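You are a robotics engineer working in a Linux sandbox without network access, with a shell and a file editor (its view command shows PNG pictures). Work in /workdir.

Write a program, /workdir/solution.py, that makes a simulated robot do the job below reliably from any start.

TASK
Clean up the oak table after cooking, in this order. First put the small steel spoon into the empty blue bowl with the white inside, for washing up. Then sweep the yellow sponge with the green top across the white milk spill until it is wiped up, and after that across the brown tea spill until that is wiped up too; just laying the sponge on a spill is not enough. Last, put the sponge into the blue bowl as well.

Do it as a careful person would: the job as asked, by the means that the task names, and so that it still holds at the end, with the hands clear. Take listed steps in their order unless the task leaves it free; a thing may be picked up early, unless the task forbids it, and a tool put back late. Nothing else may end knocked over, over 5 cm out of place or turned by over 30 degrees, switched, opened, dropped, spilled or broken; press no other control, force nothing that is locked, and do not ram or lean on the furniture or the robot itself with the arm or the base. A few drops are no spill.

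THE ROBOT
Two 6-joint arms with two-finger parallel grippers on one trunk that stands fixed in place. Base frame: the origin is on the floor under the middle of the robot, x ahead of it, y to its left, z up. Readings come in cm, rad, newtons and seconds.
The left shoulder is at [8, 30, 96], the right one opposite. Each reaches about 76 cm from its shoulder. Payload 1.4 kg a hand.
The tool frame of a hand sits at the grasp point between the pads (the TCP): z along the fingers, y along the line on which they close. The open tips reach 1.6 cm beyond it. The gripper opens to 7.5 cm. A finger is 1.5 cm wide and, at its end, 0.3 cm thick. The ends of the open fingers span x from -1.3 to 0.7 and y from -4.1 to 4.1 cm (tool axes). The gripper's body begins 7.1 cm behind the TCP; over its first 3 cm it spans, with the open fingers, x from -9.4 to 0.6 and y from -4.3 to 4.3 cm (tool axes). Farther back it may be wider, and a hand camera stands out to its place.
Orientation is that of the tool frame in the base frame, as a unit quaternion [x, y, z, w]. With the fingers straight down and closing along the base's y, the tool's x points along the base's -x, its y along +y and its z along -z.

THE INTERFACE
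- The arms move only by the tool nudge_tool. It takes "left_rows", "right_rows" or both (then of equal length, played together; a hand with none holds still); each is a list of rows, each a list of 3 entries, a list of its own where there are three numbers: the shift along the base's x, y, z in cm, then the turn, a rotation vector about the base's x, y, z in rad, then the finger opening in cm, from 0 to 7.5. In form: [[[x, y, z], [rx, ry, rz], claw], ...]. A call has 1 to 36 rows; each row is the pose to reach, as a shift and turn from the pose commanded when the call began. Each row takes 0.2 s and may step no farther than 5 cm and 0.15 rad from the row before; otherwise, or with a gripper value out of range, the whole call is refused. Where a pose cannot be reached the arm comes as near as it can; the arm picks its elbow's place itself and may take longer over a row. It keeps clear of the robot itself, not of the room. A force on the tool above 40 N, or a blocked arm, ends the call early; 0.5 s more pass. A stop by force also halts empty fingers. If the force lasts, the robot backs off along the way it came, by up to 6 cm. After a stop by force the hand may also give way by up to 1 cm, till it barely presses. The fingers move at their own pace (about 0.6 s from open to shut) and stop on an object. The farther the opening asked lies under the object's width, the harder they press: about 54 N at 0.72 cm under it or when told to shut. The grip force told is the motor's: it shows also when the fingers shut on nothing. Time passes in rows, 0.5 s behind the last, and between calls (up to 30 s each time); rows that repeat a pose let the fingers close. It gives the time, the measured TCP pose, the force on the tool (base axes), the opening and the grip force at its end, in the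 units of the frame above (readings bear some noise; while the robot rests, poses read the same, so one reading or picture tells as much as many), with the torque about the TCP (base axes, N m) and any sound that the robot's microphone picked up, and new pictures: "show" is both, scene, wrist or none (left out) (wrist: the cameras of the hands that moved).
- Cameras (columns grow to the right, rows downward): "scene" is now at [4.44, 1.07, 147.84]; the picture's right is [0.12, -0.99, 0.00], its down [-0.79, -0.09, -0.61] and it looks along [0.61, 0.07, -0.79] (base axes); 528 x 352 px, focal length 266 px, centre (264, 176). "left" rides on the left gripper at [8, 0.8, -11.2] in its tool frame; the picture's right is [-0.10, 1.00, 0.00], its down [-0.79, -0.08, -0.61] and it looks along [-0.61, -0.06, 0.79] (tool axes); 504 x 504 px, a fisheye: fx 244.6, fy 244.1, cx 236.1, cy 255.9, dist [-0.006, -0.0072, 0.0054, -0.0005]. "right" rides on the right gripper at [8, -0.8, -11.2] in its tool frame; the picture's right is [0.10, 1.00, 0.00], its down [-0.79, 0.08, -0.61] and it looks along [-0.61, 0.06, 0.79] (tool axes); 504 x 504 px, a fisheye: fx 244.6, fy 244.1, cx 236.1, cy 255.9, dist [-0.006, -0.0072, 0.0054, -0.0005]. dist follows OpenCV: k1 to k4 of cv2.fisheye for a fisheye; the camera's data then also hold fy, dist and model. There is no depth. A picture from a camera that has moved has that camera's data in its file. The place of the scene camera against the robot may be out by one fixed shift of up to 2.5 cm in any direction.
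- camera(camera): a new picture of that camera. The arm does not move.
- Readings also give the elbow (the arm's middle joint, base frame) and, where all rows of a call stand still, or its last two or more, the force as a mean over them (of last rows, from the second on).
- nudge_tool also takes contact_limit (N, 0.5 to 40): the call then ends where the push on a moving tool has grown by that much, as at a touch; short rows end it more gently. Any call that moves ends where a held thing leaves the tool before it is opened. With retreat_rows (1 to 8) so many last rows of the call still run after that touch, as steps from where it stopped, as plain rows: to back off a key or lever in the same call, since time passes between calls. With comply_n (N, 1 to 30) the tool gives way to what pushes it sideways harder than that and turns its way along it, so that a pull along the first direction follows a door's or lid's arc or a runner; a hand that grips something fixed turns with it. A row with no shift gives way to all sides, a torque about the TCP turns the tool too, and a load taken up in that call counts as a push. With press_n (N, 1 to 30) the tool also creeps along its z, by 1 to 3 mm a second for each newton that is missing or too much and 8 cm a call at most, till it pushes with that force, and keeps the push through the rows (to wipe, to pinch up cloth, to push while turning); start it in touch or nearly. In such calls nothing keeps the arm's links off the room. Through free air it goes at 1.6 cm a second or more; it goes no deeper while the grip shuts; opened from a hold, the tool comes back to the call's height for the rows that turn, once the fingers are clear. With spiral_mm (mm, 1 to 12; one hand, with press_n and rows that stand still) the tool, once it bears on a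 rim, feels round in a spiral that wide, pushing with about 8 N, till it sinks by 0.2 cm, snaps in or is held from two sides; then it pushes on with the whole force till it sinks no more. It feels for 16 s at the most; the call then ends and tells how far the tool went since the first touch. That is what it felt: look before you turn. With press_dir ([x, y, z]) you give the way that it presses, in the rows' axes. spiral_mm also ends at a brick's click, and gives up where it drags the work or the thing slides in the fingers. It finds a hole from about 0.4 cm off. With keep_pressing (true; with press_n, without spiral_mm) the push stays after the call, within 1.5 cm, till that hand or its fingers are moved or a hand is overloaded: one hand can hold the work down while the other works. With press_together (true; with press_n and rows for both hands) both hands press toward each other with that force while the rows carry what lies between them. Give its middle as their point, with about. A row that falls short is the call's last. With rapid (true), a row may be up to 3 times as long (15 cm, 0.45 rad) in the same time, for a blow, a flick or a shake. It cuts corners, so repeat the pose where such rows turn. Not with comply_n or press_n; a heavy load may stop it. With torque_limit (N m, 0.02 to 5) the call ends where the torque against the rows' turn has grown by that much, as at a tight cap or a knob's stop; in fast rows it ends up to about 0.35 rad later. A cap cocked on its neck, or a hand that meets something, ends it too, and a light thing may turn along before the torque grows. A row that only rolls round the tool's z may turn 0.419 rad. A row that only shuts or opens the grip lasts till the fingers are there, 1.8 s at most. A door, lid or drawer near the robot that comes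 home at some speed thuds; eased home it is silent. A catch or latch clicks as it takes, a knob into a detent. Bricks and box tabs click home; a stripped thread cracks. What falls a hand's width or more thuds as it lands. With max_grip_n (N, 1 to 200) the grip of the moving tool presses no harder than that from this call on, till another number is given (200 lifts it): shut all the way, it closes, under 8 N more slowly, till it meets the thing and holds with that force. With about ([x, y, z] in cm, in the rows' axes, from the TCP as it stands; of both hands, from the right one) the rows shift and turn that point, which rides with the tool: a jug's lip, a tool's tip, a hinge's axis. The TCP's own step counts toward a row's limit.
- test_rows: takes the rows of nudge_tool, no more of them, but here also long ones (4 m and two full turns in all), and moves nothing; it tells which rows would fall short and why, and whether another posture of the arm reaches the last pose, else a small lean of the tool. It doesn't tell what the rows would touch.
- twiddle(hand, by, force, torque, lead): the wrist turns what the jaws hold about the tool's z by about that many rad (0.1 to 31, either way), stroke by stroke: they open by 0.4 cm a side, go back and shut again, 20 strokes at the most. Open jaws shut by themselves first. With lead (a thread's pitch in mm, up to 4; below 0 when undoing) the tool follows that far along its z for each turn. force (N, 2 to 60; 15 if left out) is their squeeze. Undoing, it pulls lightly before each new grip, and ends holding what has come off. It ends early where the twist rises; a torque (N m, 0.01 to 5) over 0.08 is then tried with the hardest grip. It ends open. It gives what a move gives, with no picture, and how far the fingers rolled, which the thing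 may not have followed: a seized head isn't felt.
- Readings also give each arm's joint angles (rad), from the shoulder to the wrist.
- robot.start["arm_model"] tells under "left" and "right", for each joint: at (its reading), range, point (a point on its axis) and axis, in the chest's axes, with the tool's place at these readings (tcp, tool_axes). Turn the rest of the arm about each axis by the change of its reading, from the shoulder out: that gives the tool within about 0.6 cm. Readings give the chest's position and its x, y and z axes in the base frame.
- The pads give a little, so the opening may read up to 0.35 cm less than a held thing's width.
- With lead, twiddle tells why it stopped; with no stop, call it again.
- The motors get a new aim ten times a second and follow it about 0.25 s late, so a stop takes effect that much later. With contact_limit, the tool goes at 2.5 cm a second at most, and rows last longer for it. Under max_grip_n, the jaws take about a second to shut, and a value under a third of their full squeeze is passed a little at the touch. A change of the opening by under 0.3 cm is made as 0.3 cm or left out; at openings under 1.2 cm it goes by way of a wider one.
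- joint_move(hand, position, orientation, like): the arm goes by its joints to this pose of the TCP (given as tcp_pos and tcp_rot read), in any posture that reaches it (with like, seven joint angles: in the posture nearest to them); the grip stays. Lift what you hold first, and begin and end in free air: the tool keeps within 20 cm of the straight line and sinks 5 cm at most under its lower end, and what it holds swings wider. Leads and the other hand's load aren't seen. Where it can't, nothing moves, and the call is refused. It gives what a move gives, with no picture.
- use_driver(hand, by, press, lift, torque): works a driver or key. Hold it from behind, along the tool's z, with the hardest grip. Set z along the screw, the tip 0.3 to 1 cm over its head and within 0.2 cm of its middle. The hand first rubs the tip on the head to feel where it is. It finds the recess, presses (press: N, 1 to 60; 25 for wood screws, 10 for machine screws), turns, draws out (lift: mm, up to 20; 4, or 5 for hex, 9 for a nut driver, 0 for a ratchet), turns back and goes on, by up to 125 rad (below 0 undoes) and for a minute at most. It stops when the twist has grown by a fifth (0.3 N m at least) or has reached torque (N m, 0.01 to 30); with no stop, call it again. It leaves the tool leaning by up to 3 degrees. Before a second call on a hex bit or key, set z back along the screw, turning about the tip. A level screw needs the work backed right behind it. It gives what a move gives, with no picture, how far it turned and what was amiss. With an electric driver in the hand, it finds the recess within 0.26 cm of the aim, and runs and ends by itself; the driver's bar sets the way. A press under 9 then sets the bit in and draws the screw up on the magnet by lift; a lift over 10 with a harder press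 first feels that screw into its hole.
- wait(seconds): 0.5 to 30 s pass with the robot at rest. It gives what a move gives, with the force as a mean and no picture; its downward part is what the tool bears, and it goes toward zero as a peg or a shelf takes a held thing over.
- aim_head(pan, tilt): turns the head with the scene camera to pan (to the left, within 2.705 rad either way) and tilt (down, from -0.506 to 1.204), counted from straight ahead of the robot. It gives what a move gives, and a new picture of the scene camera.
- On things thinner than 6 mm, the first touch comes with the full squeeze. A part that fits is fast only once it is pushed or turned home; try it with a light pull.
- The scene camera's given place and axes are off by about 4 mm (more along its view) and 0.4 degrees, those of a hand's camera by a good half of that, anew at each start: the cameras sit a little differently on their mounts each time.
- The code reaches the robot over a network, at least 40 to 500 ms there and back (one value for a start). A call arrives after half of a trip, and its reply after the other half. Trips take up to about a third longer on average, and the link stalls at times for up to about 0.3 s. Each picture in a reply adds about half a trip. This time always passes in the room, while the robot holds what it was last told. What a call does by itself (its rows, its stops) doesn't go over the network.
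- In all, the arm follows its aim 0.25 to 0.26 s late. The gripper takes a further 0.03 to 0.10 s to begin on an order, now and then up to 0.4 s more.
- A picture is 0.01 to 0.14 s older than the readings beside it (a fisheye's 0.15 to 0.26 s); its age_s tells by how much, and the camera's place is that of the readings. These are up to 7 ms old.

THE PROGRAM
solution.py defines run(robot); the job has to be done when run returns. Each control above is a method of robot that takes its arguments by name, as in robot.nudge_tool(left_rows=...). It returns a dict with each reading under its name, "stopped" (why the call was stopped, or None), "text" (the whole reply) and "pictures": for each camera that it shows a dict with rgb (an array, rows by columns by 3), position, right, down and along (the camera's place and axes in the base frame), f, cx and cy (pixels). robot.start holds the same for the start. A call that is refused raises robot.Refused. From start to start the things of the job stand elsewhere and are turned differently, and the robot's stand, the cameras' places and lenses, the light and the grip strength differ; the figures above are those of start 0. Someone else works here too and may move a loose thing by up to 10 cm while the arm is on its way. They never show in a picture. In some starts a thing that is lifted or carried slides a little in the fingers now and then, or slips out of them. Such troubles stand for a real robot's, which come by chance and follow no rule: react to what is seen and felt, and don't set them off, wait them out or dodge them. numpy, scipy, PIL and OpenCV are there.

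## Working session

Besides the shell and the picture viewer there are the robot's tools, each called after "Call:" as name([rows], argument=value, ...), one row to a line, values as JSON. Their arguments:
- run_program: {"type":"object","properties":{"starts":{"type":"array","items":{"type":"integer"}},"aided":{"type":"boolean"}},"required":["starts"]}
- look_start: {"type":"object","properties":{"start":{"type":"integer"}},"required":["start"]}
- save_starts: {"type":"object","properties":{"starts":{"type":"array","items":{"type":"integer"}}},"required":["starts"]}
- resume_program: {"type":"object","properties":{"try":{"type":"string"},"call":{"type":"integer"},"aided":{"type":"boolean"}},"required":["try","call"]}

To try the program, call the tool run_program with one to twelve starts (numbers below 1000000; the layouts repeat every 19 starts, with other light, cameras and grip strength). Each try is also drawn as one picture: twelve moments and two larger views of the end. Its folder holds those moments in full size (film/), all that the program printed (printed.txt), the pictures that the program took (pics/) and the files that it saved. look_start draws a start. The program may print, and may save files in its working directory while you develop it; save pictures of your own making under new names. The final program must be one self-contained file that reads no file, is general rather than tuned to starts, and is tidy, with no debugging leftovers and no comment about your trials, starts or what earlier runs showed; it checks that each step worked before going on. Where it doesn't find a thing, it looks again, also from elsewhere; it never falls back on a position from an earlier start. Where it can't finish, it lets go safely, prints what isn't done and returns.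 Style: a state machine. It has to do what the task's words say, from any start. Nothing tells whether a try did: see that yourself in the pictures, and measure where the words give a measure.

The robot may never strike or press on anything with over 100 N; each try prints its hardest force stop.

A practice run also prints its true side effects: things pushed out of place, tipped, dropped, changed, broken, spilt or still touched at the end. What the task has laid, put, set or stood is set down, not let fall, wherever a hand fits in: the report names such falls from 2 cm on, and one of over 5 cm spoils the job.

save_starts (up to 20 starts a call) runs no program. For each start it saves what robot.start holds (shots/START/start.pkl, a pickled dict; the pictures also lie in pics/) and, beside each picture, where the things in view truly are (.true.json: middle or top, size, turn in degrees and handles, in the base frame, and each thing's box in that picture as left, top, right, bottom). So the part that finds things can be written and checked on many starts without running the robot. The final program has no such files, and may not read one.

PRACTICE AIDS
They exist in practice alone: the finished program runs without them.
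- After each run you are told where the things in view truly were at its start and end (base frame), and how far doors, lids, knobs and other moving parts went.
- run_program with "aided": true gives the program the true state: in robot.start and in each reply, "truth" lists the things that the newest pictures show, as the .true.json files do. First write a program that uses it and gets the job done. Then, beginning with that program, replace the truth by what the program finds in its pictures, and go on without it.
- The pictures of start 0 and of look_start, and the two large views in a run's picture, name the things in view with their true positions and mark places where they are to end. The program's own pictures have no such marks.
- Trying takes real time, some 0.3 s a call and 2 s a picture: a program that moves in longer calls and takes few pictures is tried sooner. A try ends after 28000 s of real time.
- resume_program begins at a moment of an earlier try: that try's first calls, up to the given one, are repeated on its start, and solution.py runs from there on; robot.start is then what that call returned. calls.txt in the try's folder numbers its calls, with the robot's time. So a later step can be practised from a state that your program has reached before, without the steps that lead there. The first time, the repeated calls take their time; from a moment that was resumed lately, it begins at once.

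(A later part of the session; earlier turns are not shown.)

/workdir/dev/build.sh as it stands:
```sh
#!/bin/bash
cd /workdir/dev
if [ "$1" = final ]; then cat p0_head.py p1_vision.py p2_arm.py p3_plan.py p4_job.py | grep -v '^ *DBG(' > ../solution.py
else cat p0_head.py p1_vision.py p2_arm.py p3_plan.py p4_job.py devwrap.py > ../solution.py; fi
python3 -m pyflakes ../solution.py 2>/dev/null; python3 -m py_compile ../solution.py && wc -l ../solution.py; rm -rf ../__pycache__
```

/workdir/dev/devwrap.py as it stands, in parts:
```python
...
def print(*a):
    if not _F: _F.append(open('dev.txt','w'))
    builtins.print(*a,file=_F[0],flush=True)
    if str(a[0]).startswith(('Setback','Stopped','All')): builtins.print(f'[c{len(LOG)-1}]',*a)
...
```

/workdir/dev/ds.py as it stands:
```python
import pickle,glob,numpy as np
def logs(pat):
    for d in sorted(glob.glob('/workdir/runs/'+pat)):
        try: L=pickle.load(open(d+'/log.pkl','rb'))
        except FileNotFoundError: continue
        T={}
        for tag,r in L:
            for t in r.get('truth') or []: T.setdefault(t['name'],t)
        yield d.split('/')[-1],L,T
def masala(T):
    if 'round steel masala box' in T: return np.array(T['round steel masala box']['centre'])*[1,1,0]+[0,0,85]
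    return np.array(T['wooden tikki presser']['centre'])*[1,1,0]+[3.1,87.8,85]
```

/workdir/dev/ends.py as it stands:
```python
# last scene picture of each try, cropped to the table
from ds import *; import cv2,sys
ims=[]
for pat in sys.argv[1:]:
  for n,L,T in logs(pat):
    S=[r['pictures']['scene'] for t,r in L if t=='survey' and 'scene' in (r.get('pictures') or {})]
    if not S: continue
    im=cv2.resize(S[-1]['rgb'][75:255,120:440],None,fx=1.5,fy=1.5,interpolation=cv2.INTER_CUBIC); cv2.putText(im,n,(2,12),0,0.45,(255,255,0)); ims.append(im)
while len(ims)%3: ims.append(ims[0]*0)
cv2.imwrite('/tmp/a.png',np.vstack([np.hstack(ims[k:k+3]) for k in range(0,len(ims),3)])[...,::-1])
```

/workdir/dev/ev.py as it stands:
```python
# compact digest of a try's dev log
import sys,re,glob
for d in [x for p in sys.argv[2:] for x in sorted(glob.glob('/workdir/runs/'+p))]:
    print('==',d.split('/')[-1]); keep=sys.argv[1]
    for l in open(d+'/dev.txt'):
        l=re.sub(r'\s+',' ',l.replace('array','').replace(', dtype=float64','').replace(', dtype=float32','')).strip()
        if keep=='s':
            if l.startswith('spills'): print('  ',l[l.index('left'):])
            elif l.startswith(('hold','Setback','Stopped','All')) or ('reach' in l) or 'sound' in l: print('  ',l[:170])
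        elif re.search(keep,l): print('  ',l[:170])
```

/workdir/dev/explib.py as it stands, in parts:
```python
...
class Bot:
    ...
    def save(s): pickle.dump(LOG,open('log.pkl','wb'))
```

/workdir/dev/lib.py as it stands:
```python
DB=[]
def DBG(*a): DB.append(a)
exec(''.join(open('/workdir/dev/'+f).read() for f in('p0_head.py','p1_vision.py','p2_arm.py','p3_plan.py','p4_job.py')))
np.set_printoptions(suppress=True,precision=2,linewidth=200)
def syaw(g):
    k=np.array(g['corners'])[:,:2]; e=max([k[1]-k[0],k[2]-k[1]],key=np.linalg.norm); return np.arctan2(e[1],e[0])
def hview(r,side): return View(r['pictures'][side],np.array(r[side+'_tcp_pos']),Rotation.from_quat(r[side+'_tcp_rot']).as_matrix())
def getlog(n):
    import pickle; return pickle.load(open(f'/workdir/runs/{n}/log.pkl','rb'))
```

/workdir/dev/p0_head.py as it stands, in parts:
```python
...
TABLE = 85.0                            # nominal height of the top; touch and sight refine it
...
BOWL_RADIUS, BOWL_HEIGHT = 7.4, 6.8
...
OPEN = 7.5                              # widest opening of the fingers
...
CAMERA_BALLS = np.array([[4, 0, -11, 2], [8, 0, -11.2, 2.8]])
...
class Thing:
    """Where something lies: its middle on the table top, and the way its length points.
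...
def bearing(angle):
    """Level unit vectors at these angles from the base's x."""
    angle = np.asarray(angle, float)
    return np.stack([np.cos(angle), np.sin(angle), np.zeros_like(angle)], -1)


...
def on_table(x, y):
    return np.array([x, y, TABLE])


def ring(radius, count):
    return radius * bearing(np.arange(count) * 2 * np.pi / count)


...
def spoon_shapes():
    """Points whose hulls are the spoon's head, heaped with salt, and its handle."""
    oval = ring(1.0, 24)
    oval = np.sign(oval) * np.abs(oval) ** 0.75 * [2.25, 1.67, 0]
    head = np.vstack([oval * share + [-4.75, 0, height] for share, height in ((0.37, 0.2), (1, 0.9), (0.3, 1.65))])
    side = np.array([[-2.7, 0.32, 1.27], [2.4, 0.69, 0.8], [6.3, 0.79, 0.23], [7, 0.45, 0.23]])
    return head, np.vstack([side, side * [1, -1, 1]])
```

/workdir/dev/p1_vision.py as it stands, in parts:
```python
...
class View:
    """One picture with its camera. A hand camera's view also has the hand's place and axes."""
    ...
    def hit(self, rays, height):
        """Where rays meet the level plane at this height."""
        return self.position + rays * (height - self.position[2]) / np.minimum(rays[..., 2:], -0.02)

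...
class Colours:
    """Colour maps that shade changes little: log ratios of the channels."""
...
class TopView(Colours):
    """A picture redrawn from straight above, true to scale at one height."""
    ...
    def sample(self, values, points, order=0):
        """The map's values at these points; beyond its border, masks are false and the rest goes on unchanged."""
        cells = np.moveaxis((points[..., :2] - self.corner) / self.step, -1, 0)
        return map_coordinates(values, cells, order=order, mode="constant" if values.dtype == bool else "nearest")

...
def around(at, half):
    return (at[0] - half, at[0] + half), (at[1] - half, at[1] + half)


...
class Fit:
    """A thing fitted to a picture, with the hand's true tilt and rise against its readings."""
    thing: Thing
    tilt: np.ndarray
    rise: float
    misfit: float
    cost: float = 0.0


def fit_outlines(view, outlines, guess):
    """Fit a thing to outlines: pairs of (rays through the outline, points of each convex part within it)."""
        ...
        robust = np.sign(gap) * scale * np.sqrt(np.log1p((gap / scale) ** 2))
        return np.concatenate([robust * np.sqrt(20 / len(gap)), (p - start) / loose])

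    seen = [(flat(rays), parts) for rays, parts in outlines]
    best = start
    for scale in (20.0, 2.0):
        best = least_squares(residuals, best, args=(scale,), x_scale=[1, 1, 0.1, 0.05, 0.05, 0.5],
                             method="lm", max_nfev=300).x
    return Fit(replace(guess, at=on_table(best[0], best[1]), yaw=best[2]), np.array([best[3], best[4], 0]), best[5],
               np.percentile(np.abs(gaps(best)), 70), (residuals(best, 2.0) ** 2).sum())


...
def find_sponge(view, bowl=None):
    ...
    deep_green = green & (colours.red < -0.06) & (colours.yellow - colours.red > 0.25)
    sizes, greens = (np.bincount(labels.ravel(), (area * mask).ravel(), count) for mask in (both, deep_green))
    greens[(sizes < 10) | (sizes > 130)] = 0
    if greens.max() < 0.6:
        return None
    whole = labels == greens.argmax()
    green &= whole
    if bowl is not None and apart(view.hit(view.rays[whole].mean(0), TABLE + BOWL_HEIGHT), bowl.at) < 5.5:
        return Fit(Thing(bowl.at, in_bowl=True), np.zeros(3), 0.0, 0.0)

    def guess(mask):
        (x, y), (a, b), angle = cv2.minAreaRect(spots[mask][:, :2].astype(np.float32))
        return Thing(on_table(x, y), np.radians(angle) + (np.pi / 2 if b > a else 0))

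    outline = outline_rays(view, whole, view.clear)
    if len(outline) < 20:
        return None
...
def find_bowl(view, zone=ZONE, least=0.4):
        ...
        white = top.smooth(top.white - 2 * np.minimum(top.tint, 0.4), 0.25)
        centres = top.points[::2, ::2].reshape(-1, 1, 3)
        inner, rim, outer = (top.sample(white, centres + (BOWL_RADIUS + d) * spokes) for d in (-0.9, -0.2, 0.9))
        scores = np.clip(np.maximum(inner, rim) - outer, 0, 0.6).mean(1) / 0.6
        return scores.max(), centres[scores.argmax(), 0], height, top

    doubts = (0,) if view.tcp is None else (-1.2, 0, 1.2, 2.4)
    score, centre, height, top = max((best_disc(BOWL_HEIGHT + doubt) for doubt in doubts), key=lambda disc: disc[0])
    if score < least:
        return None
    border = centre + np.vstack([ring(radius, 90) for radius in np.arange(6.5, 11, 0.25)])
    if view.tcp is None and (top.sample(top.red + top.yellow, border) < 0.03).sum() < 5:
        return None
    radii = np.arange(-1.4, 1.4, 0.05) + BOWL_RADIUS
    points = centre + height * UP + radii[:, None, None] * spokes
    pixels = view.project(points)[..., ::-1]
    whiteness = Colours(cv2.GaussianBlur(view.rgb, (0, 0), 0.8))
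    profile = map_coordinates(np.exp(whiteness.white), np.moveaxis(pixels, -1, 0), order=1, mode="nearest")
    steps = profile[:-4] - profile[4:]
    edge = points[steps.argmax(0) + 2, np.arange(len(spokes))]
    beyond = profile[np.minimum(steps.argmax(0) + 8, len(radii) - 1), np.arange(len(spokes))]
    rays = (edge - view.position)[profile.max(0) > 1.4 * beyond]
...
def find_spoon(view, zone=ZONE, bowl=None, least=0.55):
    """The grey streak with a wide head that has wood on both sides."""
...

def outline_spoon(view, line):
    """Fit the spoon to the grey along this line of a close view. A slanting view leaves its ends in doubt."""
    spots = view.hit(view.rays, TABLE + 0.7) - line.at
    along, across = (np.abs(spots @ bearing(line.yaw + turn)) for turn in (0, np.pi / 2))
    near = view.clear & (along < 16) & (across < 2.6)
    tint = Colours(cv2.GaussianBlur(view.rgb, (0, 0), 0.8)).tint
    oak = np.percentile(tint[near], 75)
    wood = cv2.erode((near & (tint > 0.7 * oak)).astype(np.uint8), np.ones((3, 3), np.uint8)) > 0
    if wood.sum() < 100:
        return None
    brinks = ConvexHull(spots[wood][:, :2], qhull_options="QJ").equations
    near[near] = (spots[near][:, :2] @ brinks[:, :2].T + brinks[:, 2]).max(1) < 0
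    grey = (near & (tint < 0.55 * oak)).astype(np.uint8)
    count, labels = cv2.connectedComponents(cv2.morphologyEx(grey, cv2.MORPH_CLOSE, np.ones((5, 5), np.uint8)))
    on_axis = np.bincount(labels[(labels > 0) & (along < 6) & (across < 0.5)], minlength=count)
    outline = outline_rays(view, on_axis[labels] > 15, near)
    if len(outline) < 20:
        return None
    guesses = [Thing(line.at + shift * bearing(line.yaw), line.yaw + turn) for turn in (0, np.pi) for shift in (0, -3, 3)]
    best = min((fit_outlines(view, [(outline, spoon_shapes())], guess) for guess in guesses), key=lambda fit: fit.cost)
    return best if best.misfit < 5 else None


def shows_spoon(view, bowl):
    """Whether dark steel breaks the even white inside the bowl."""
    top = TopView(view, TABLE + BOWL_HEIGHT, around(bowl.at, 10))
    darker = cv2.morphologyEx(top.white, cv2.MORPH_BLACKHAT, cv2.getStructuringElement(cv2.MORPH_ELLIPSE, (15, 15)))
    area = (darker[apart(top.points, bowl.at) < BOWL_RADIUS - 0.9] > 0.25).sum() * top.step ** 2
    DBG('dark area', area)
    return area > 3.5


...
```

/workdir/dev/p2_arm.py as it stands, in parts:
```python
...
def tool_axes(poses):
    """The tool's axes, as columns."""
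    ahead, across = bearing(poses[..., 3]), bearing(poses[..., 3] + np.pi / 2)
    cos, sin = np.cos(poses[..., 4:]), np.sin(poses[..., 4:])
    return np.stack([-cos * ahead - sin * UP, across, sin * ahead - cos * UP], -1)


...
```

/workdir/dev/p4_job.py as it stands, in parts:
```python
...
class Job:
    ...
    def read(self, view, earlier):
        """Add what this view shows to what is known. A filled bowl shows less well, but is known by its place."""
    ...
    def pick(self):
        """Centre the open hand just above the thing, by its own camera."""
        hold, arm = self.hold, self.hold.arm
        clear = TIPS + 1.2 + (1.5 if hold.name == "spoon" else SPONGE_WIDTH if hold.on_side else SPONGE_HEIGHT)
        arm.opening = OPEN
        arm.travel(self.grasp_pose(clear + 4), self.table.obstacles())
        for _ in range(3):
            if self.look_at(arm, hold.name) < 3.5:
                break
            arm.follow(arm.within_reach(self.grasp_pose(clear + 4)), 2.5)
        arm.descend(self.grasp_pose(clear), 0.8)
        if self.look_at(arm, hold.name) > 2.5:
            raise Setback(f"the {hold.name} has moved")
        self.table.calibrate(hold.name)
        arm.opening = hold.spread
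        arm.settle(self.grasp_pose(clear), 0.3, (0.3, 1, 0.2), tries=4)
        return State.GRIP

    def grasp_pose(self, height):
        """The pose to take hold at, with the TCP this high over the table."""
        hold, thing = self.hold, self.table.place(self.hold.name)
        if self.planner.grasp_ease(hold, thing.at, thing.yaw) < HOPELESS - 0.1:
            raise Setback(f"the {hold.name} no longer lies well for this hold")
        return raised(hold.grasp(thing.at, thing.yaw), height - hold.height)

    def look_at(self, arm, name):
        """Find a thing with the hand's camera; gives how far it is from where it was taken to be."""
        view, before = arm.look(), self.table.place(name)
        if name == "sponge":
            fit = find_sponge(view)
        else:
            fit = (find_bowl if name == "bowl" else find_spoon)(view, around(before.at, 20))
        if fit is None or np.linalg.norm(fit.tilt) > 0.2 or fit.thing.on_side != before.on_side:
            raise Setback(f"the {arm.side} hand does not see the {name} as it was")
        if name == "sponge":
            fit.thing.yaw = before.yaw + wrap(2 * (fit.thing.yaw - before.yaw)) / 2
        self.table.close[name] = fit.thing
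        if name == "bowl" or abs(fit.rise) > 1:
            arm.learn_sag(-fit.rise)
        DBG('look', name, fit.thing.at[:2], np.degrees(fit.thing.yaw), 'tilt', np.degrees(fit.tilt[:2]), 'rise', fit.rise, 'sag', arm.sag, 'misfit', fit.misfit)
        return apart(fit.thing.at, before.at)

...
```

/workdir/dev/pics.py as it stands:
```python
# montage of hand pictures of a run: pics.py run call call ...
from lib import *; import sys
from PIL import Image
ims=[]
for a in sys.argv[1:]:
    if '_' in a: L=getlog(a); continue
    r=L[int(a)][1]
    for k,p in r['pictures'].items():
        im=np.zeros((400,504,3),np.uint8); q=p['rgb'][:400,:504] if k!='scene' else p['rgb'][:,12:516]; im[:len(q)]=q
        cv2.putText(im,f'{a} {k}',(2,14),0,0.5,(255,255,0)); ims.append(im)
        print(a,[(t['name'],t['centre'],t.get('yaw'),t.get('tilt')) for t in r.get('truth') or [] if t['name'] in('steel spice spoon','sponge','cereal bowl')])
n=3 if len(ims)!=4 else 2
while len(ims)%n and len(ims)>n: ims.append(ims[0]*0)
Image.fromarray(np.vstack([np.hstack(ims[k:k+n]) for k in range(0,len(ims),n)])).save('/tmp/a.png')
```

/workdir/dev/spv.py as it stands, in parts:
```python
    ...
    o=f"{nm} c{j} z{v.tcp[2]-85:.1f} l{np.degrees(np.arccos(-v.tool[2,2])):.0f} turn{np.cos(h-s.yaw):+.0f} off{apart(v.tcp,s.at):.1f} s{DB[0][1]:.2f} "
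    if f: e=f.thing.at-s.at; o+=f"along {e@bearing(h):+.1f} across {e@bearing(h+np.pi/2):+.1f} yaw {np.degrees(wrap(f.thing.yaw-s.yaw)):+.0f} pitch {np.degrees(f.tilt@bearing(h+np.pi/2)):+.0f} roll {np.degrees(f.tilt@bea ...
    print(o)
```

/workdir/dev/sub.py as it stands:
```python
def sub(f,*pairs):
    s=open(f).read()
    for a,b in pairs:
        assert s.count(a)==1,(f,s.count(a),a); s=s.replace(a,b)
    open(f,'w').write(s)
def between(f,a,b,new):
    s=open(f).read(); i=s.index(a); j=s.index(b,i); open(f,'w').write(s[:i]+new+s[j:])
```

```bash
cd /workdir/dev; python3 ev.py 'STATE (pick|grip|set)|look|spoon|hold|Setb|bowl' 019_start74 | cut -c1-120 | head -90; python3 pics.py 019_start74 9 21 32 75 85 018_start74 3
```

```text
== 019_start74
   # bowl score 1.0 6.8
   # spoon score 0.91
   seen bowl [ 49.74 -24.27] -2 err [0.54 1.23] z88.4
   seen spoon [71.7 -8. ] 0 err [0.5 1.1] z85.6
   hold spoon right turn 0.0 lean 49 along -4.6 skew 0.3 False
   STATE pick call 2 spoon
   # spoon score 0.81
   # look spoon [71.32 -8.44] 355.62 tilt [-0.38 3.28] rise -0.98 sag 0.0 misfit 0.67
   look c5 spoon moved 0.6 err [0.12 0.66] z85.6
   # spoon score 0.58
   # look spoon [ 72.97 -10.24] 317.27 tilt [3.5 5.49] rise -0.03 sag 0.0 misfit 0.89
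   look c9 spoon moved 2.4 err [ 1.77 -1.14] z85.6
   Setback: the spoon no longer lies well for this hold.
   STATE recover call 9 spoon
   STATE survey call 11 spoon
   # bowl score 1.0 6.8
   # spoon score 0.9
   seen bowl [ 49.68 -24.24] -6 err [0.48 1.26] z88.4
   seen spoon [71.7 -8. ] -1 err [0.5 1.1] z85.6
   hold spoon right turn 0.0 lean 49 along -4.6 skew 0.3 False
   STATE pick call 14 spoon
   # spoon score 0.85
   # look spoon [71.38 -8.67] 355.32 tilt [-0.99 3.4 ] rise -0.86 sag 0.0 misfit 0.71
   look c17 spoon moved 2.2 err [0.18 0.43] z85.6
   # spoon score 0.5
   Setback: the right hand does not see the spoon as it was.
   STATE recover call 21 spoon
   STATE survey call 23 spoon
   # bowl score 1.0 6.8
   # spoon score 0.9
   seen bowl [ 49.77 -24.28] -7 err [0.57 1.22] z88.4
   seen spoon [71.7 -8. ] 0 err [0.5 1.1] z85.6
   hold spoon right turn 0.0 lean 49 along -4.6 skew 0.3 False
   STATE pick call 26 spoon
   # spoon score 0.87
   # look spoon [71.38 -8.67] 355.34 tilt [-1.42 3.43] rise -0.96 sag 0.0 misfit 0.73
   look c29 spoon moved 2.2 err [0.18 0.43] z85.6
   # spoon score 0.53
   Setback: the right hand does not see the spoon as it was.
   STATE recover call 32 spoon
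   STATE survey call 34 spoon
   # bowl score 1.0 6.8
   # spoon score 0.9
   seen bowl [ 49.74 -24.27] -6 err [0.54 1.23] z88.4
   seen spoon [71.6 -7.9] -1 err [0.4 1.2] z85.6
   hold spoon right turn 0.0 lean 49 along -4.6 skew 0.3 False
   STATE pick call 37 spoon
   # spoon score 0.86
   # look spoon [71.42 -8.63] 355.48 tilt [-1.46 3.46] rise -0.96 sag 0.0 misfit 0.79
   look c40 spoon moved 2.1 err [0.22 0.47] z85.6
   # spoon score 0.51
   Setback: the right hand does not see the spoon as it was.
   STATE recover call 43 spoon
   STATE survey call 45 spoon
   # bowl score 1.0 6.8
   # spoon score 0.91
   seen bowl [ 49.76 -24.28] -2 err [0.56 1.22] z88.4
   seen spoon [71.7 -7.8] -4 err [0.5 1.3] z85.6
   hold spoon right turn 0.0 lean 49 along -4.6 skew 0.3 False
   STATE pick call 48 spoon
   # spoon score 0.86
   # look spoon [71.35 -8.63] 355.54 tilt [-0.98 3.15] rise -1.03 sag 1.03 misfit 0.85
   look c51 spoon moved 2.2 err [0.15 0.47] z85.6
   # spoon score 0.85
   # look spoon [71.01 -8.18] 359.1 tilt [ 1.12 -1.92] rise -0.19 sag 1.03 misfit 1.26
   look c54 spoon moved 0.6 err [-0.19 0.92] z85.6
   STATE grip call 55 spoon
   STATE set_down call 61 spoon
   STATE survey call 67 spoon
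   # bowl score 1.0 6.8
   # spoon score 0.83
   seen bowl [ 49.74 -24.28] -2 err [0.54 1.22] z88.4
   seen spoon [ 50.2 -11.8] 1 err [0.9 1.1] z85.6
   hold spoon right turn 0.0 lean 20 along 2.3 skew 0.0 True
   STATE pick call 69 spoon
   # spoon score 0.72
   # look spoon [ 49.9 -12.56] 358.44 tilt [-1.35 3.08] rise -0.25 sag 0.0 misfit 1.17
   look c71 spoon moved 0.8 err [0.6 0.34] z85.6
   # spoon score 0.77
   Setback: the right hand does not see the spoon as it was.
   STATE recover call 75 spoon
   STATE survey call 77 spoon
   # bowl score 1.0 6.8
   # spoon score 0.85
   seen bowl [ 49.76 -24.28] -4 err [0.56 1.22] z88.4
   seen spoon [ 50.2 -11.8] 1 err [0.9 1.1] z85.6
   hold spoon right turn 0.0 lean 20 along 2.3 skew 0.0 True
   STATE pick call 79 spoon
   # spoon score 0.7
9 [('steel spice spoon', [71.2, -9.1, 85.6], -3.0, 0), ('cereal bowl', [49.2, -25.5, 88.4], -9.0, 0), ('sponge', [40.8, 3.7, 86.6], None, None)]
21 [('steel spice spoon', [71.2, -9.1, 85.6], -3.0, 0), ('cereal bowl', [49.2, -25.5, 88.4], -9.0, 0), ('sponge', [40.8, 3.7, 86.6], None, None)]
32 [('steel spice spoon', [71.2, -9.1, 85.6], -3.0, 0), ('cereal bowl', [49.2, -25.5, 88.4], -9.0, 0), ('sponge', [40.8, 3.7, 86.6], None, None)]
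75 [('steel spice spoon', [49.3, -12.9, 85.6], 0.0, 0), ('cereal bowl', [49.2, -25.5, 88.4], -8.0, 0), ('sponge', [40.8, 3.7, 86.6], None, None)]
85 [('steel spice spoon', [49.3, -12.9, 85.6], 0.0, 0), ('cereal bowl', [49.2, -25.5, 88.4], -8.0, 0), ('sponge', [40.8, 3.7, 86.6], None, None)]
3 [('steel spice spoon', [62.1, -11.0, 85.6], -2.0, 0), ('cereal bowl', [49.2, -25.5, 88.4], -9.0, 0), ('sponge', [40.8, 3.7, 86.6], None, None)]
```

View /tmp/a.png

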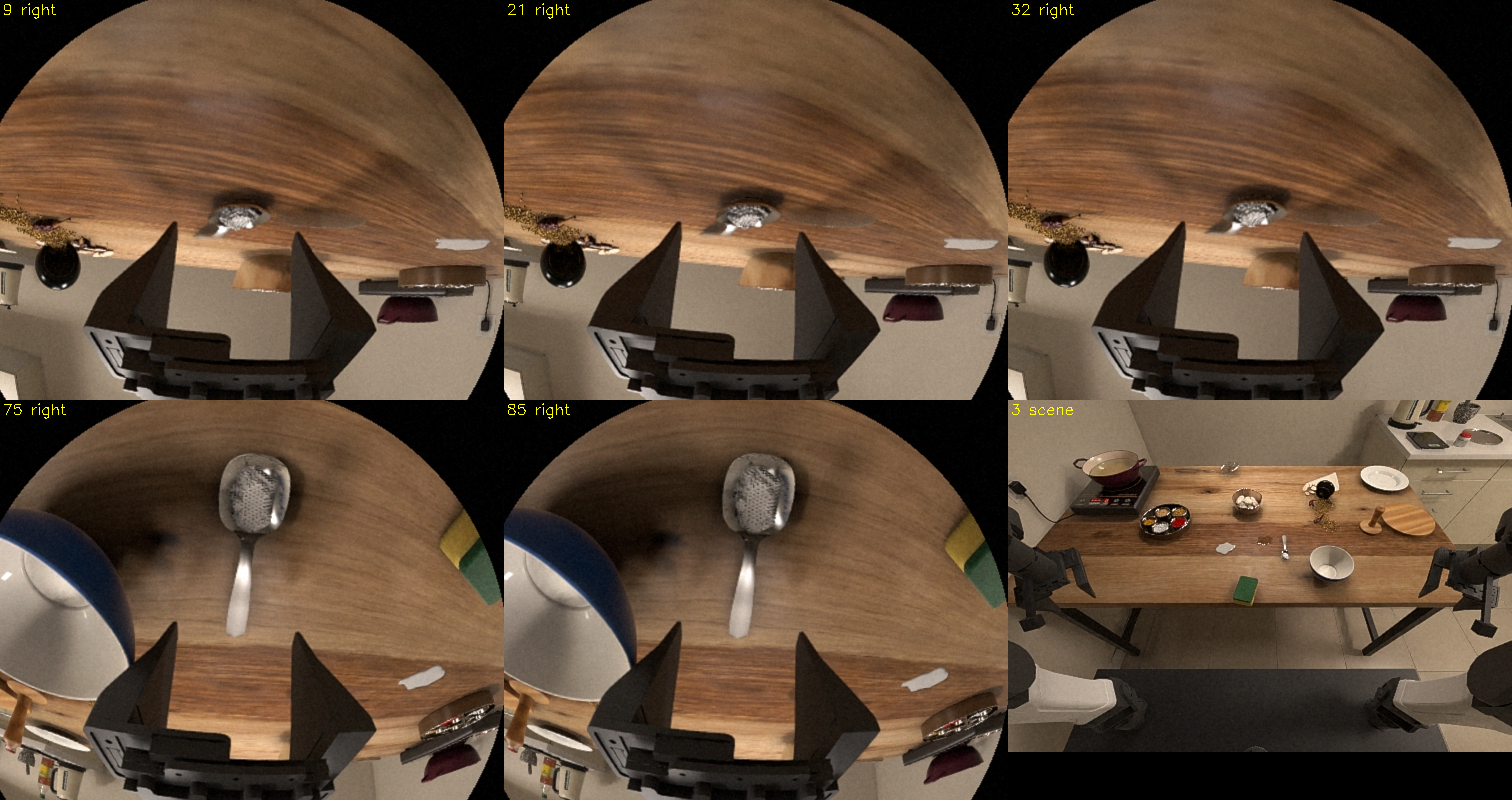

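```bash
cd /workdir/dev; cat > t23.py <<'E'
from lib import *; from PIL import Image
import sys, lib
ims=[]
_or=outline_rays
def outline_rays(view,mask,window):
    im=np.clip(view.rgb,0,255).astype(np.uint8).copy(); im[mask,0]=255; im[~window]//=2; ims.append(im[:330,110:400]); return _or(view,mask,window)
lib.outline_rays=outline_rays
for a in sys.argv[1:]:
    if '_' in a: L=getlog(a); continue
    R={}
    for t,r in L[:int(a)+1]: R.update(r)
    v=hview(R,'right'); f=find_spoon(v,around(v.tcp,20)); print(a,f and (f.thing.at,np.degrees(f.thing.yaw),f.misfit))
Image.fromarray(np.hstack(ims)).save('/tmp/a.png')
E
python3 t23.py 019_start74 71 75 85 018_start74 7 018_start57 21; python3 - <<'E'
from lib import *; import glob,os
o=[]
for d in sorted(glob.glob('/workdir/runs/01[068]_start*')):
    L=getlog(os.path.basename(d))
    for i,r in [(i,r) for i,(t,r) in enumerate(L) if 'scene' in (r.get('pictures') or {}) and t=='survey'][:1]:
        T=[t for t in r['truth'] if t['name']=='cereal bowl'][0]; c=on_table(*T['centre'][:2]); v=View(r['pictures']['scene'])
        top=TopView(v,TABLE+BOWL_HEIGHT); border = c + np.vstack([ring(radius, 90) for radius in np.arange(6.5, 12, 0.25)])
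        s=np.sort(top.sample(top.red+top.yellow,border)); ins=np.median(top.sample(top.red+top.yellow,c+ring(4,30)))
        o.append(f'{d[-2:]}:{s[5]:.2f}/{ins:.2f}')
print(' '.join(o))
E
```

```text
71 (array([ 49.9 , -12.52,  85.  ]), np.float64(358.3433409762907), np.float64(1.1999304194457867))
75 None
85 None
7 (array([ 62.98, -10.55,  85.  ]), np.float64(356.13726682887375), np.float64(2.1893234976807903))
21 (array([45.91, -7.02, 85.  ]), np.float64(357.893438639487), np.float64(1.6622230367452362))
40:-0.23/0.23 41:-0.28/0.21 42:-0.11/0.22 43:-0.52/0.19 44:-0.38/0.23 47:-0.07/0.22 48:-0.11/0.21 49:-0.11/0.23 50:-0.16/0.18 51:-0.24/0.22 52:-0.41/0.19 53:-0.39/0.21 43:-0.48/0.18 44:-0.39/0.22 47:-0.06/0.22 51:-0.24/0.22 52:-0.41/0.19 53:-0.38/0.21 57:-0.04/0.26 58:-0.11/0.22 59:-0.33/0.24 60:-0.20/0.19 61:0.06/0.20 62:-0.35/0.20 63:-0.51/0.21 64:-0.16/0.21 72:-0.44/0.22 73:-0.36/0.23 74:0.05/0.23 75:-0.44/0.21
```

View /tmp/a.png

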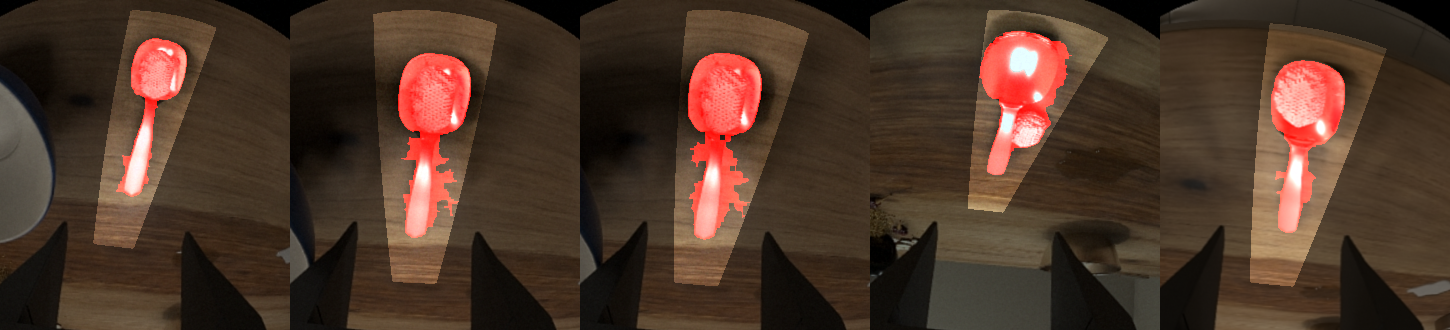

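```bash
cd /workdir/dev; python3 - <<'E'
exec(open('sub.py').read())
between('p1_vision.py','def outline_spoon(','def shows_spoon',
'''def outline_spoon(view, line):
    """Fit the spoon to the grey along this line of a close view; ever purer grey, where the wood has a sheen."""
    spots = view.hit(view.rays, TABLE + 0.7) - line.at
    along, across = (np.abs(spots @ bearing(line.yaw + turn)) for turn in (0, np.pi / 2))
    near = view.clear & (along < 16) & (across < 2.6)
    tint = Colours(cv2.GaussianBlur(view.rgb, (0, 0), 0.8)).tint
    tint /= np.percentile(tint[near], 75)
    wood = cv2.erode((near & (tint > 0.7)).astype(np.uint8), np.ones((3, 3), np.uint8)) > 0
    if wood.sum() < 100:
        return None
    brinks = ConvexHull(spots[wood][:, :2], qhull_options="QJ").equations
    near[near] = (spots[near][:, :2] @ brinks[:, :2].T + brinks[:, 2]).max(1) < 0
    guesses = [Thing(line.at + shift * bearing(line.yaw), line.yaw + turn)
               for turn in (0, np.pi) for shift in (0, -3, 3)]
    fits = []
    for limit in (0.55, 0.42, 0.3):
        grey = cv2.morphologyEx((near & (tint < limit)).astype(np.uint8), cv2.MORPH_CLOSE, np.ones((5, 5), np.uint8))
        count, labels = cv2.connectedComponents(grey)
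        on_axis = np.bincount(labels[(labels > 0) & (along < 6) & (across < 0.5)], minlength=count)
        outline = outline_rays(view, on_axis[labels] > 15, near)
        if len(outline) >= 20:
            fits += [fit_outlines(view, [(outline, spoon_shapes())], guess) for guess in guesses]
        if any(fit.misfit < 1.3 for fit in fits):
            break
    return min((fit for fit in fits if fit.misfit < 5), key=lambda fit: fit.cost, default=None)


''')
sub('p1_vision.py',
("""    if score < least:
        return None
    return Fit(spoon, np.zeros(3), 0.0, 0.0) if view.tcp is None else outline_spoon(view, spoon)
""","""    if score < least:
        return None
    if view.tcp is None:
        return Fit(spoon)
    return outline_spoon(view, spoon) or (Fit(spoon) if score > 0.7 else None)
"""),
("""    tilt: np.ndarray
    rise: float
    misfit: float
""","""    tilt: float = 0.0
    rise: float = 0.0
    misfit: float = 0.0
"""),
("np.array([best[3], best[4], 0]), best[5],","np.hypot(*best[3:5]), best[5],"),
("Fit(Thing(bowl.at, in_bowl=True), np.zeros(3), 0.0, 0.0)","Fit(Thing(bowl.at, in_bowl=True))"),
("border) < 0.03).sum() < 5","border) < 0.12).sum() < 5"))
sub('p4_job.py',("np.linalg.norm(fit.tilt) > 0.2","fit.tilt > 0.2"),("np.degrees(fit.tilt[:2])","np.degrees(fit.tilt)"),
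("""        arm.opening = OPEN
""","""        clear = max(clear, 8.5 - (tool_axes(self.grasp_pose(clear)) @ CAMERA_BALLS[1, :3])[2])
        arm.opening = OPEN
"""))
sub('spv.py',("""pitch {np.degrees(f.tilt@bearing(h+np.pi/2)):+.0f} roll {np.degrees(f.tilt@bearing(h)):+.0f}""","tilt {np.degrees(f.tilt):.0f}"))
E
./build.sh; python3 t23.py 019_start74 71 75 85 018_start74 7 018_start57 21; time python3 spv.py '01[06]_*' | cut -c1-130
```

```text
1362 ../solution.py
71 (array([ 49.9 , -12.52,  85.  ]), np.float64(358.3433409762907), np.float64(1.1999304194457867))
75 (array([ 49.98, -12.3 ,  85.  ]), np.float64(-1.2423510870977872), np.float64(0.9026985516192663))
85 (array([ 49.95, -12.3 ,  85.  ]), np.float64(358.7254612602498), np.float64(1.0847262250539667))
7 (array([ 63.17, -10.64,  85.  ]), np.float64(356.3811552795478), np.float64(2.034742322703752))
21 (array([45.96, -7.03, 85.  ]), np.float64(357.86116062043686), np.float64(0.7998375175948382))
010_start40 c5 z8.4 l30 turn-1 off2.2 s0.88 along -0.0 across -0.3 yaw -1 tilt 1 rise 0.5 m0.7
010_start40 c9 z5.0 l31 turn-1 off5.1 s0.90 along -0.4 across -0.3 yaw -1 tilt 2 rise -0.2 m0.8
010_start40 c15 z8.4 l25 turn-1 off1.9 s0.91 along -0.2 across -0.4 yaw -1 tilt 2 rise 0.2 m0.6
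010_start40 c21 z8.9 l11 turn-1 off2.0 s0.92 along -0.5 across -0.4 yaw -1 tilt 1 rise 0.0 m0.6
010_start40 c25 z4.5 l10 turn-1 off2.8 s0.92 along -0.2 across -0.3 yaw -1 tilt 1 rise 0.2 m0.7
010_start40 c39 z9.4 l31 turn-1 off2.8 s0.91 along +0.0 across -0.8 yaw -2 tilt 5 rise -0.3 m0.7
010_start40 c43 z4.3 l30 turn-1 off3.3 s0.91 along -0.1 across -0.6 yaw -1 tilt 5 rise -0.0 m0.6
010_start41 c5 z8.8 l25 turn+1 off2.8 s0.88 along -0.2 across +0.2 yaw +2 tilt 1 rise -0.2 m0.5
010_start41 c9 z4.6 l25 turn+1 off2.1 s0.81 along -0.5 across +0.2 yaw +2 tilt 2 rise -0.0 m0.7
010_start42 c5 z9.0 l26 turn-1 off1.8 s0.89 along +0.7 across +0.7 yaw +0 tilt 5 rise 0.1 m0.6
010_start42 c9 z4.3 l25 turn-1 off2.3 s0.88 along +1.0 across +0.8 yaw -0 tilt 6 rise 0.6 m0.8
010_start43 c5 z8.7 l36 turn-1 off2.5 s0.88 along +0.4 across -0.8 yaw -3 tilt 4 rise -0.4 m0.7
010_start43 c9 z4.4 l35 turn-1 off2.6 s0.91 along +0.0 across -0.7 yaw -3 tilt 3 rise -0.2 m0.7
010_start44 c5 z9.1 l36 turn-1 off3.7 s0.67 along +0.4 across +0.5 yaw +1 tilt 2 rise 1.0 m0.7
010_start44 c9 z4.5 l35 turn-1 off10.9 s0.79 along +0.2 across +0.2 yaw +1 tilt 0 rise 0.5 m0.6
010_start44 c15 z8.9 l36 turn-1 off4.0 s0.87 along -0.1 across +0.3 yaw +1 tilt 2 rise 0.8 m0.7
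010_start44 c19 z4.3 l35 turn-1 off3.5 s0.80 along +0.4 across +0.1 yaw +1 tilt 2 rise 0.7 m0.6
010_start47 c5 z9.2 l26 turn-1 off2.2 s0.91 along +0.1 across -0.4 yaw -2 tilt 1 rise 0.2 m0.6
010_start47 c9 z4.2 l25 turn-1 off2.9 s0.90 along +0.4 across -0.3 yaw -3 tilt 2 rise 0.7 m0.6
010_start48 c5 z9.1 l26 turn-1 off1.5 s0.87 along +0.7 across -0.2 yaw +1 tilt 3 rise -0.3 m0.7
010_start48 c9 z4.3 l25 turn-1 off2.2 s0.88 along -0.1 across -0.0 yaw +1 tilt 4 rise -0.6 m1.0
010_start49 c5 z8.2 l25 turn-1 off3.1 s0.88 along -0.1 across -0.8 yaw +1 tilt 0 rise -0.1 m0.8
010_start49 c8 z5.0 l26 turn-1 off3.1 s0.89 along -0.3 across -0.6 yaw +1 tilt 1 rise -0.1 m0.8
010_start50 c5 z9.2 l26 turn-1 off2.0 s0.82 along +0.5 across -0.1 yaw -3 tilt 2 rise -0.6 m0.6
010_start50 c9 z4.8 l26 turn-1 off2.3 s0.85 along -0.2 across -0.1 yaw -3 tilt 3 rise -1.1 m0.7
010_start51 c5 z8.9 l26 turn-1 off3.7 s0.88 along -0.5 across +0.3 yaw -2 tilt 3 rise 0.1 m0.6
010_start51 c9 z4.3 l25 turn-1 off3.4 s0.88 along -0.2 across +0.3 yaw -2 tilt 4 rise 0.6 m0.6
010_start52 c5 z9.3 l26 turn-1 off1.8 s0.90 along +0.1 across -0.5 yaw +5 tilt 0 rise -0.6 m0.7
010_start52 c9 z4.3 l25 turn-1 off11.6 s0.47 
010_start52 c15 z9.2 l26 turn-1 off2.1 s0.89 along +0.1 across +0.3 yaw +4 tilt 4 rise -0.2 m0.6
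010_start52 c19 z4.2 l25 turn-1 off2.6 s0.90 along +0.3 across +0.5 yaw +5 tilt 4 rise -0.3 m0.5
010_start53 c5 z8.8 l40 turn-1 off3.7 s0.73 along +2.4 across -0.8 yaw +1 tilt 4 rise 0.4 m0.6
010_start53 c7 z8.1 l41 turn-1 off1.8 s0.69 along +2.2 across -0.3 yaw +0 tilt 5 rise -0.0 m0.6
010_start53 c10 z4.5 l40 turn-1 off1.9 s0.60 along +2.6 across +0.1 yaw +0 tilt 5 rise -0.2 m0.7
016_start43 c5 z8.7 l36 turn-1 off2.4 s0.88 along +0.4 across -0.8 yaw -3 tilt 4 rise -0.5 m0.7
016_start43 c9 z4.4 l36 turn-1 off1.9 s0.91 along +0.1 across -0.6 yaw -3 tilt 3 rise -0.2 m0.8
016_start44 c5 z9.2 l36 turn-1 off3.7 s0.67 along +0.4 across +0.4 yaw +1 tilt 1 rise 0.9 m0.8
016_start44 c9 z4.3 l35 turn-1 off2.0 s0.67 along +0.7 across +0.1 yaw +1 tilt 2 rise 0.9 m0.7
016_start47 c5 z9.2 l26 turn-1 off2.2 s0.91 along +0.0 across -0.4 yaw -2 tilt 1 rise 0.2 m0.5
016_start47 c9 z4.3 l25 turn-1 off2.3 s0.90 along +0.4 across -0.2 yaw -3 tilt 2 rise 0.7 m0.7
016_start47 c22 z9.2 l36 turn-1 off1.7 s0.83 along +0.0 across +0.7 yaw -4 tilt 5 rise 0.4 m1.1
016_start47 c26 z4.3 l35 turn-1 off2.4 s0.84 along +0.4 across +0.4 yaw -3 tilt 5 rise 0.5 m0.9
016_start51 c5 z9.0 l26 turn-1 off3.7 s0.87 along -0.4 across +0.3 yaw -1 tilt 3 rise 0.2 m0.6
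016_start51 c9 z4.4 l25 turn-1 off2.7 s0.88 along -0.3 across +0.3 yaw -2 tilt 4 rise 0.4 m0.6
016_start52 c5 z9.2 l26 turn-1 off1.8 s0.90 along +0.1 across -0.4 yaw +5 tilt 0 rise -0.7 m0.6
016_start52 c9 z4.3 l25 turn-1 off2.3 s0.91 along +0.0 across -0.2 yaw +5 tilt 0 rise -0.6 m0.7
016_start53 c5 z8.8 l35 turn-1 off3.7 s0.72 along +2.3 across -0.8 yaw +1 tilt 4 rise 0.4 m0.6
016_start53 c7 z8.2 l35 turn-1 off0.5 s0.71 along +2.3 across -0.4 yaw +0 tilt 5 rise 0.3 m0.7
016_start53 c10 z4.2 l36 turn-1 off9.8 s0.78 along +3.6 across -1.0 yaw -1 tilt 1 rise -0.3 m1.7
016_start53 c16 z9.1 l46 turn-1 off4.1 s0.88 along +1.0 across -0.9 yaw +0 tilt 2 rise -0.1 m0.5
016_start53 c20 z4.3 l45 turn-1 off1.6 s0.78 along +1.2 across -0.2 yaw -0 tilt 0 rise 0.1 m0.4
real	0m51.748s
user	0m56.096s
sys	0m0.604s
```

Call:
resume_program(try="018_start74", call=12, aided=true)

```text
start 74: the program ran to its end; ended at 424 s after 179 calls; force stops 0; side effects: none; picture: runs/020_start74/film.png
truly, at the start (base frame, cm): steel spice spoon middle [62.1, -11.0, 85.6], turned -2.0 degrees; cereal bowl middle [49.2, -25.5, 88.4], turned -9.0 degrees; sponge middle [40.8, 3.7, 86.6]; salt cup middle [70.6, 40.2, 86.8], turned -90.0 degrees; red chilli powder cup middle [74.0, 33.3, 86.8], turned -90.0 degrees; round steel masala box middle [76.1, 39.3, 86.7], turned -90.0 degrees; turmeric cup middle [74.8, 46.1, 86.8], turned -90.0 degrees; coriander powder cup middle [80.7, 34.6, 86.8], turned -90.0 degrees; dry mango powder cup middle [80.6, 42.0, 86.8], turned -90.0 degrees
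truly, at the end (base frame, cm): steel spice spoon middle [52.2, -24.8, 89.6], turned 11.0 degrees; cereal bowl middle [49.2, -25.5, 88.4], turned -8.0 degrees; sponge middle [49.3, -25.5, 90.3]
truly, parts that move: hob's higher key slides from 0 (shut) to 2 (open) mm: -0 at the start, -0 to -0 on the way, -0 at the end
[c35] Setback: the spoon slipped out of the right hand.
[c179] All is done.
```

```bash
cd /workdir/dev; python3 ev.py 'STATE|look|hold|Setb|seen spoon|^c([0-9]|[1-3][0-9]) ' 020_start74 | cut -c1-130 | head -75; python3 ends.py '020_*'
```

```text
== 020_start74
   STATE survey call 0 None
   c1 t38.8 r n33 d[-36. -33.9 8.3] -> [ 28.05 -44.97 103.92] h-29 l17 F[0.2, 0.4, -2.3] j1.68 op7.49 g0.1
   seen spoon [71.9 -7.9] -2 err [0.7 1.2] z85.6
   hold spoon right turn 0.0 lean 49 along -4.6 skew 0.3 False
   STATE pick call 2 spoon
   c3 t47.2 r n20 d[36.2 28.2 -3.9] -> [ 63.97 -17.15 100.69] h10 l45 F[-6.9, -3.1, -3.5] j0.76 op7.49 g0.1
   c4 t51.6 r n19 d[ 1.7 8.8 -4.6] -> [65.54 -8.21 96.09] h15 l48 F[-3.7, -2.0, -0.3] j0.69 op7.49 g0.1
   # look spoon [71.24 -8.59] -3.38 tilt 2.56 rise -1.15 sag 1.15 misfit 0.88
   look c5 spoon moved 1.0 err [0.04 0.51] z85.6
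   c6 t54.0 r n3 d[ 0.6 -0.3 -1.4] -> [66.36 -8.29 94.96] h14 l49 F[-8.1, -3.1, -1.0] j0.71 op7.49 g0.0
   c7 t55.2 r n3 d[ 0.3 -0. -1.7] -> [66.71 -8.24 93.41] h14 l49 F[-4.4, -1.6, 0.3] j0.73 op7.49 g0.0
   # look spoon [71.35 -8.69] -4.83 tilt 3.99 rise 0.22 sag 1.15 misfit 0.89
   look c8 spoon moved 0.1 err [0.15 0.41] z85.6
   STATE grip call 8 spoon
   c9 t58.0 r n2 d[ 0.1 -0.1 -1.5] -> [66.84 -8.3 91.98] h12 l49 F[5.6, 2.4, 2.2] j0.76 op6.52 g0.0
   c10 t59.0 r n2 d[-0.1 0. -1.5] -> [66.63 -8.43 89.84] h12 l48 F[-1.4, 0.1, 0.5] j0.83 op6.52 g0.1
   c11 t59.8 r n1 d[ 0.1 0.1 -0.9] -> [66.75 -8.32 88.68] h12 l48 F[10.7, 3.8, 1.0] j0.88 op6.52 g0.0
   c12 t62.0 r n8 P d[0 0 0] -> [66.79 -8.28 87.35] h12 l49 F[2.5, 0.7, 3.9] j0.94 op6.52 g0.1
   c13 t67.0 r n12 d[0 0 0] -> [66.97 -8.23 87.38] h12 l50 F[-5.6, -1.9, 1.5] j0.94 op3.28 g4.4
   c14 t70.0 r n12 d[0 0 0] -> [67.08 -8.18 87.47] h12 l50 F[2.1, 0.2, 1.6] j0.94 op3.1 g15.0
   c15 t71.4 r n4 d[0. 0. 3.2] -> [66.62 -8.37 88.73] h12 l48 F[-6.2, -2.7, -1.4] j0.88 op3.1 g14.9
   c16 t72.8 r n3 d[0. 0. 1.4] -> [66.58 -8.47 90.16] h12 l48 F[-12.6, -4.5, -2.5] j0.82 op3.1 g15.0
   STATE set_down call 16 spoon
   c17 t77.9 r n22 d[-23.5 -1.9 -0.3] -> [ 43.32 -10.38 90.34] h20 l48 F[3.0, 1.6, -0.6] j2.20 op3.06 g12.7
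   c18 t78.9 r n2 d[-0.2 0. -1.1] -> [ 43.18 -10.28 89.82] h20 l50 F[0.9, -0.6, 1.3] j2.24 op3.06 g12.2
   c19 t79.9 r n2 d[-0.1 -0.1 -1.7] -> [ 43.05 -10.33 88.16] h20 l49 F[-3.0, -2.9, 2.1] j2.27 op3.06 g12.5
   c20 t82.1 r n8 P d[0 0 0] -> [ 43.52 -10.06 87.26] h20 l50 F[-0.2, -1.1, 3.7] j2.29 op3.06 g11.7
   c21 t83.9 r n5 d[0 0 0] -> [ 43.48 -10.1 87.18] h20 l50 F[-0.7, -0.4, 3.5] j2.29 op6.44 g0.1
   c22 t85.9 r n7 d[0. 0. 6.] -> [ 42.91 -10.4 91.65] h20 l48 F[0.7, -0.4, -2.5] j2.19 op6.44 g0.0
   STATE survey call 22 spoon
   c23 t89.7 r n16 d[-14.9 -34.6 12.1] -> [ 28.2 -44.92 104.41] h-29 l18 F[-1.5, 1.9, -1.2] j1.67 op6.44 g0.1
   seen spoon [48.44 -8.58] 14 err [0.94 1.02] z85.6
   hold spoon right turn 0.0 lean 20 along 2.3 skew 0.0 True
   STATE pick call 24 spoon
   c25 t99.0 r n26 d[ 21.9 36.1 -11.1] -> [50.19 -8.94 93.02] h14 l20 F[6.1, 2.7, 1.3] j1.00 op7.45 g0.1
   # look spoon [48.01 -8.54] 12.41 tilt 3.84 rise -0.17 sag 0.0 misfit 0.88
   look c26 spoon moved 0.8 err [0.51 1.06] z85.6
   c27 t101.2 r n3 d[ 0.1 0.9 -1.9] -> [50.18 -8.02 91.87] h13 l21 F[1.4, 0.7, 1.3] j1.04 op7.45 g0.0
   c28 t102.4 r n3 d[ 0.1 -0. -2.6] -> [50.16 -7.95 89.51] h12 l21 F[2.0, 1.1, 1.2] j1.13 op7.45 g0.0
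   # look spoon [48.1 -8.7] 12.33 tilt 3.53 rise 0.23 sag 0.0 misfit 1.25
   look c29 spoon moved 0.2 err [0.6 0.9] z85.6
   STATE grip call 29 spoon
   c30 t105.5 r n2 d[ 0.2 -0.3 -1.7] -> [50.4 -8.08 87.92] h12 l20 F[1.4, 0.8, 2.6] j1.16 op4.46 g0.1
   c31 t107.7 r n8 P d[0 0 0] -> [50.43 -8.04 87.05] h12 l20 F[1.8, 2.6, 5.2] j1.19 op4.46 g0.1
   c32 t112.9 r n12 d[0 0 0] -> [50.56 -8.23 87.02] h12 l21 F[1.1, 1.7, 3.8] j1.19 op1.33 g4.2
   c33 t114.5 r n5 d[0 0 0] -> [50.57 -8.27 87.01] h12 l21 F[-4.0, -1.5, 2.8] j1.19 op1.22 g51.7
   c34 t115.7 r n3 d[0. 0. 3.2] -> [50.28 -8.46 88.92] h12 l19 F[-10.4, -3.6, -2.5] j1.11 op1.22 g51.6
   STATE over_bowl call 34 spoon
   c35 t117.2 r n15 d[ 2.5 -15.6 10.5] -> [ 50.72 -10.22 94.14] h12 l19 F[5.8, 1.9, 1.8] j0.91 op0.0 g39.0 stopped in row 4 (right
   Setback: the spoon slipped out of the right hand.
   STATE recover call 35 spoon
   c36 t119.4 r n5 d[0 0 0] -> [ 50.67 -10.18 94.33] h12 l19 F[-4.5, -1.8, -2.0] j0.90 op4.54 g0.0
   c37 t122.0 r n10 d[-1.8 -0.8 6. ] -> [ 49.03 -10.92 99.75] h12 l18 F[5.7, 2.6, 2.3] j0.70 op4.54 g0.0
   STATE survey call 37 spoon
   c38 t126.6 r n20 d[-21. -34.1 3.7] -> [ 27.93 -44.89 103.69] h-29 l18 F[4.3, -0.4, 0.5] j1.70 op4.54 g0.0
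   seen spoon [49.51 -8.45] 12 err [0.81 1.05] z85.6
   hold spoon right turn 0.0 lean 20 along 2.3 skew 0.0 True
   STATE pick call 39 spoon
   # look spoon [49.11 -9.06] 9.74 tilt 3.2 rise -0.2 sag 0.0 misfit 2.04
   look c41 spoon moved 0.2 err [0.41 0.44] z85.6
   # look spoon [49.29 -8.93] 9.0 tilt 0.0 rise 0.0 sag 0.0 misfit 0.0
   look c45 spoon moved 0.2 err [0.59 0.57] z85.6
   STATE grip call 45 spoon
   STATE over_bowl call 50 spoon
   # look bowl [ 50.09 -25.04] 0.05 tilt 1.68 rise 0.07 sag 0.39 misfit 0.31
   look c53 bowl moved 0.7 err [0.89 0.46] z88.4
   STATE stow call 53 spoon
   STATE survey call 62 spoon
   seen spoon [ 49.69 -24.23] 10 in err [-2.51 0.57] z89.6
   hold sponge left turn 3.1 lean 35 along 0.0 skew 0.0 True
   STATE pick call 64 milk
   # look sponge [40.01 2.49] 162.55 tilt 3.75 rise -1.79 sag 1.79 misfit 0.53
   look c66 sponge moved 2.1 err [-0.79 -1.21] z86.6
   # look sponge [39.75 2.12] 162.67 tilt 3.55 rise 0.06 sag 1.79 misfit 0.45
```

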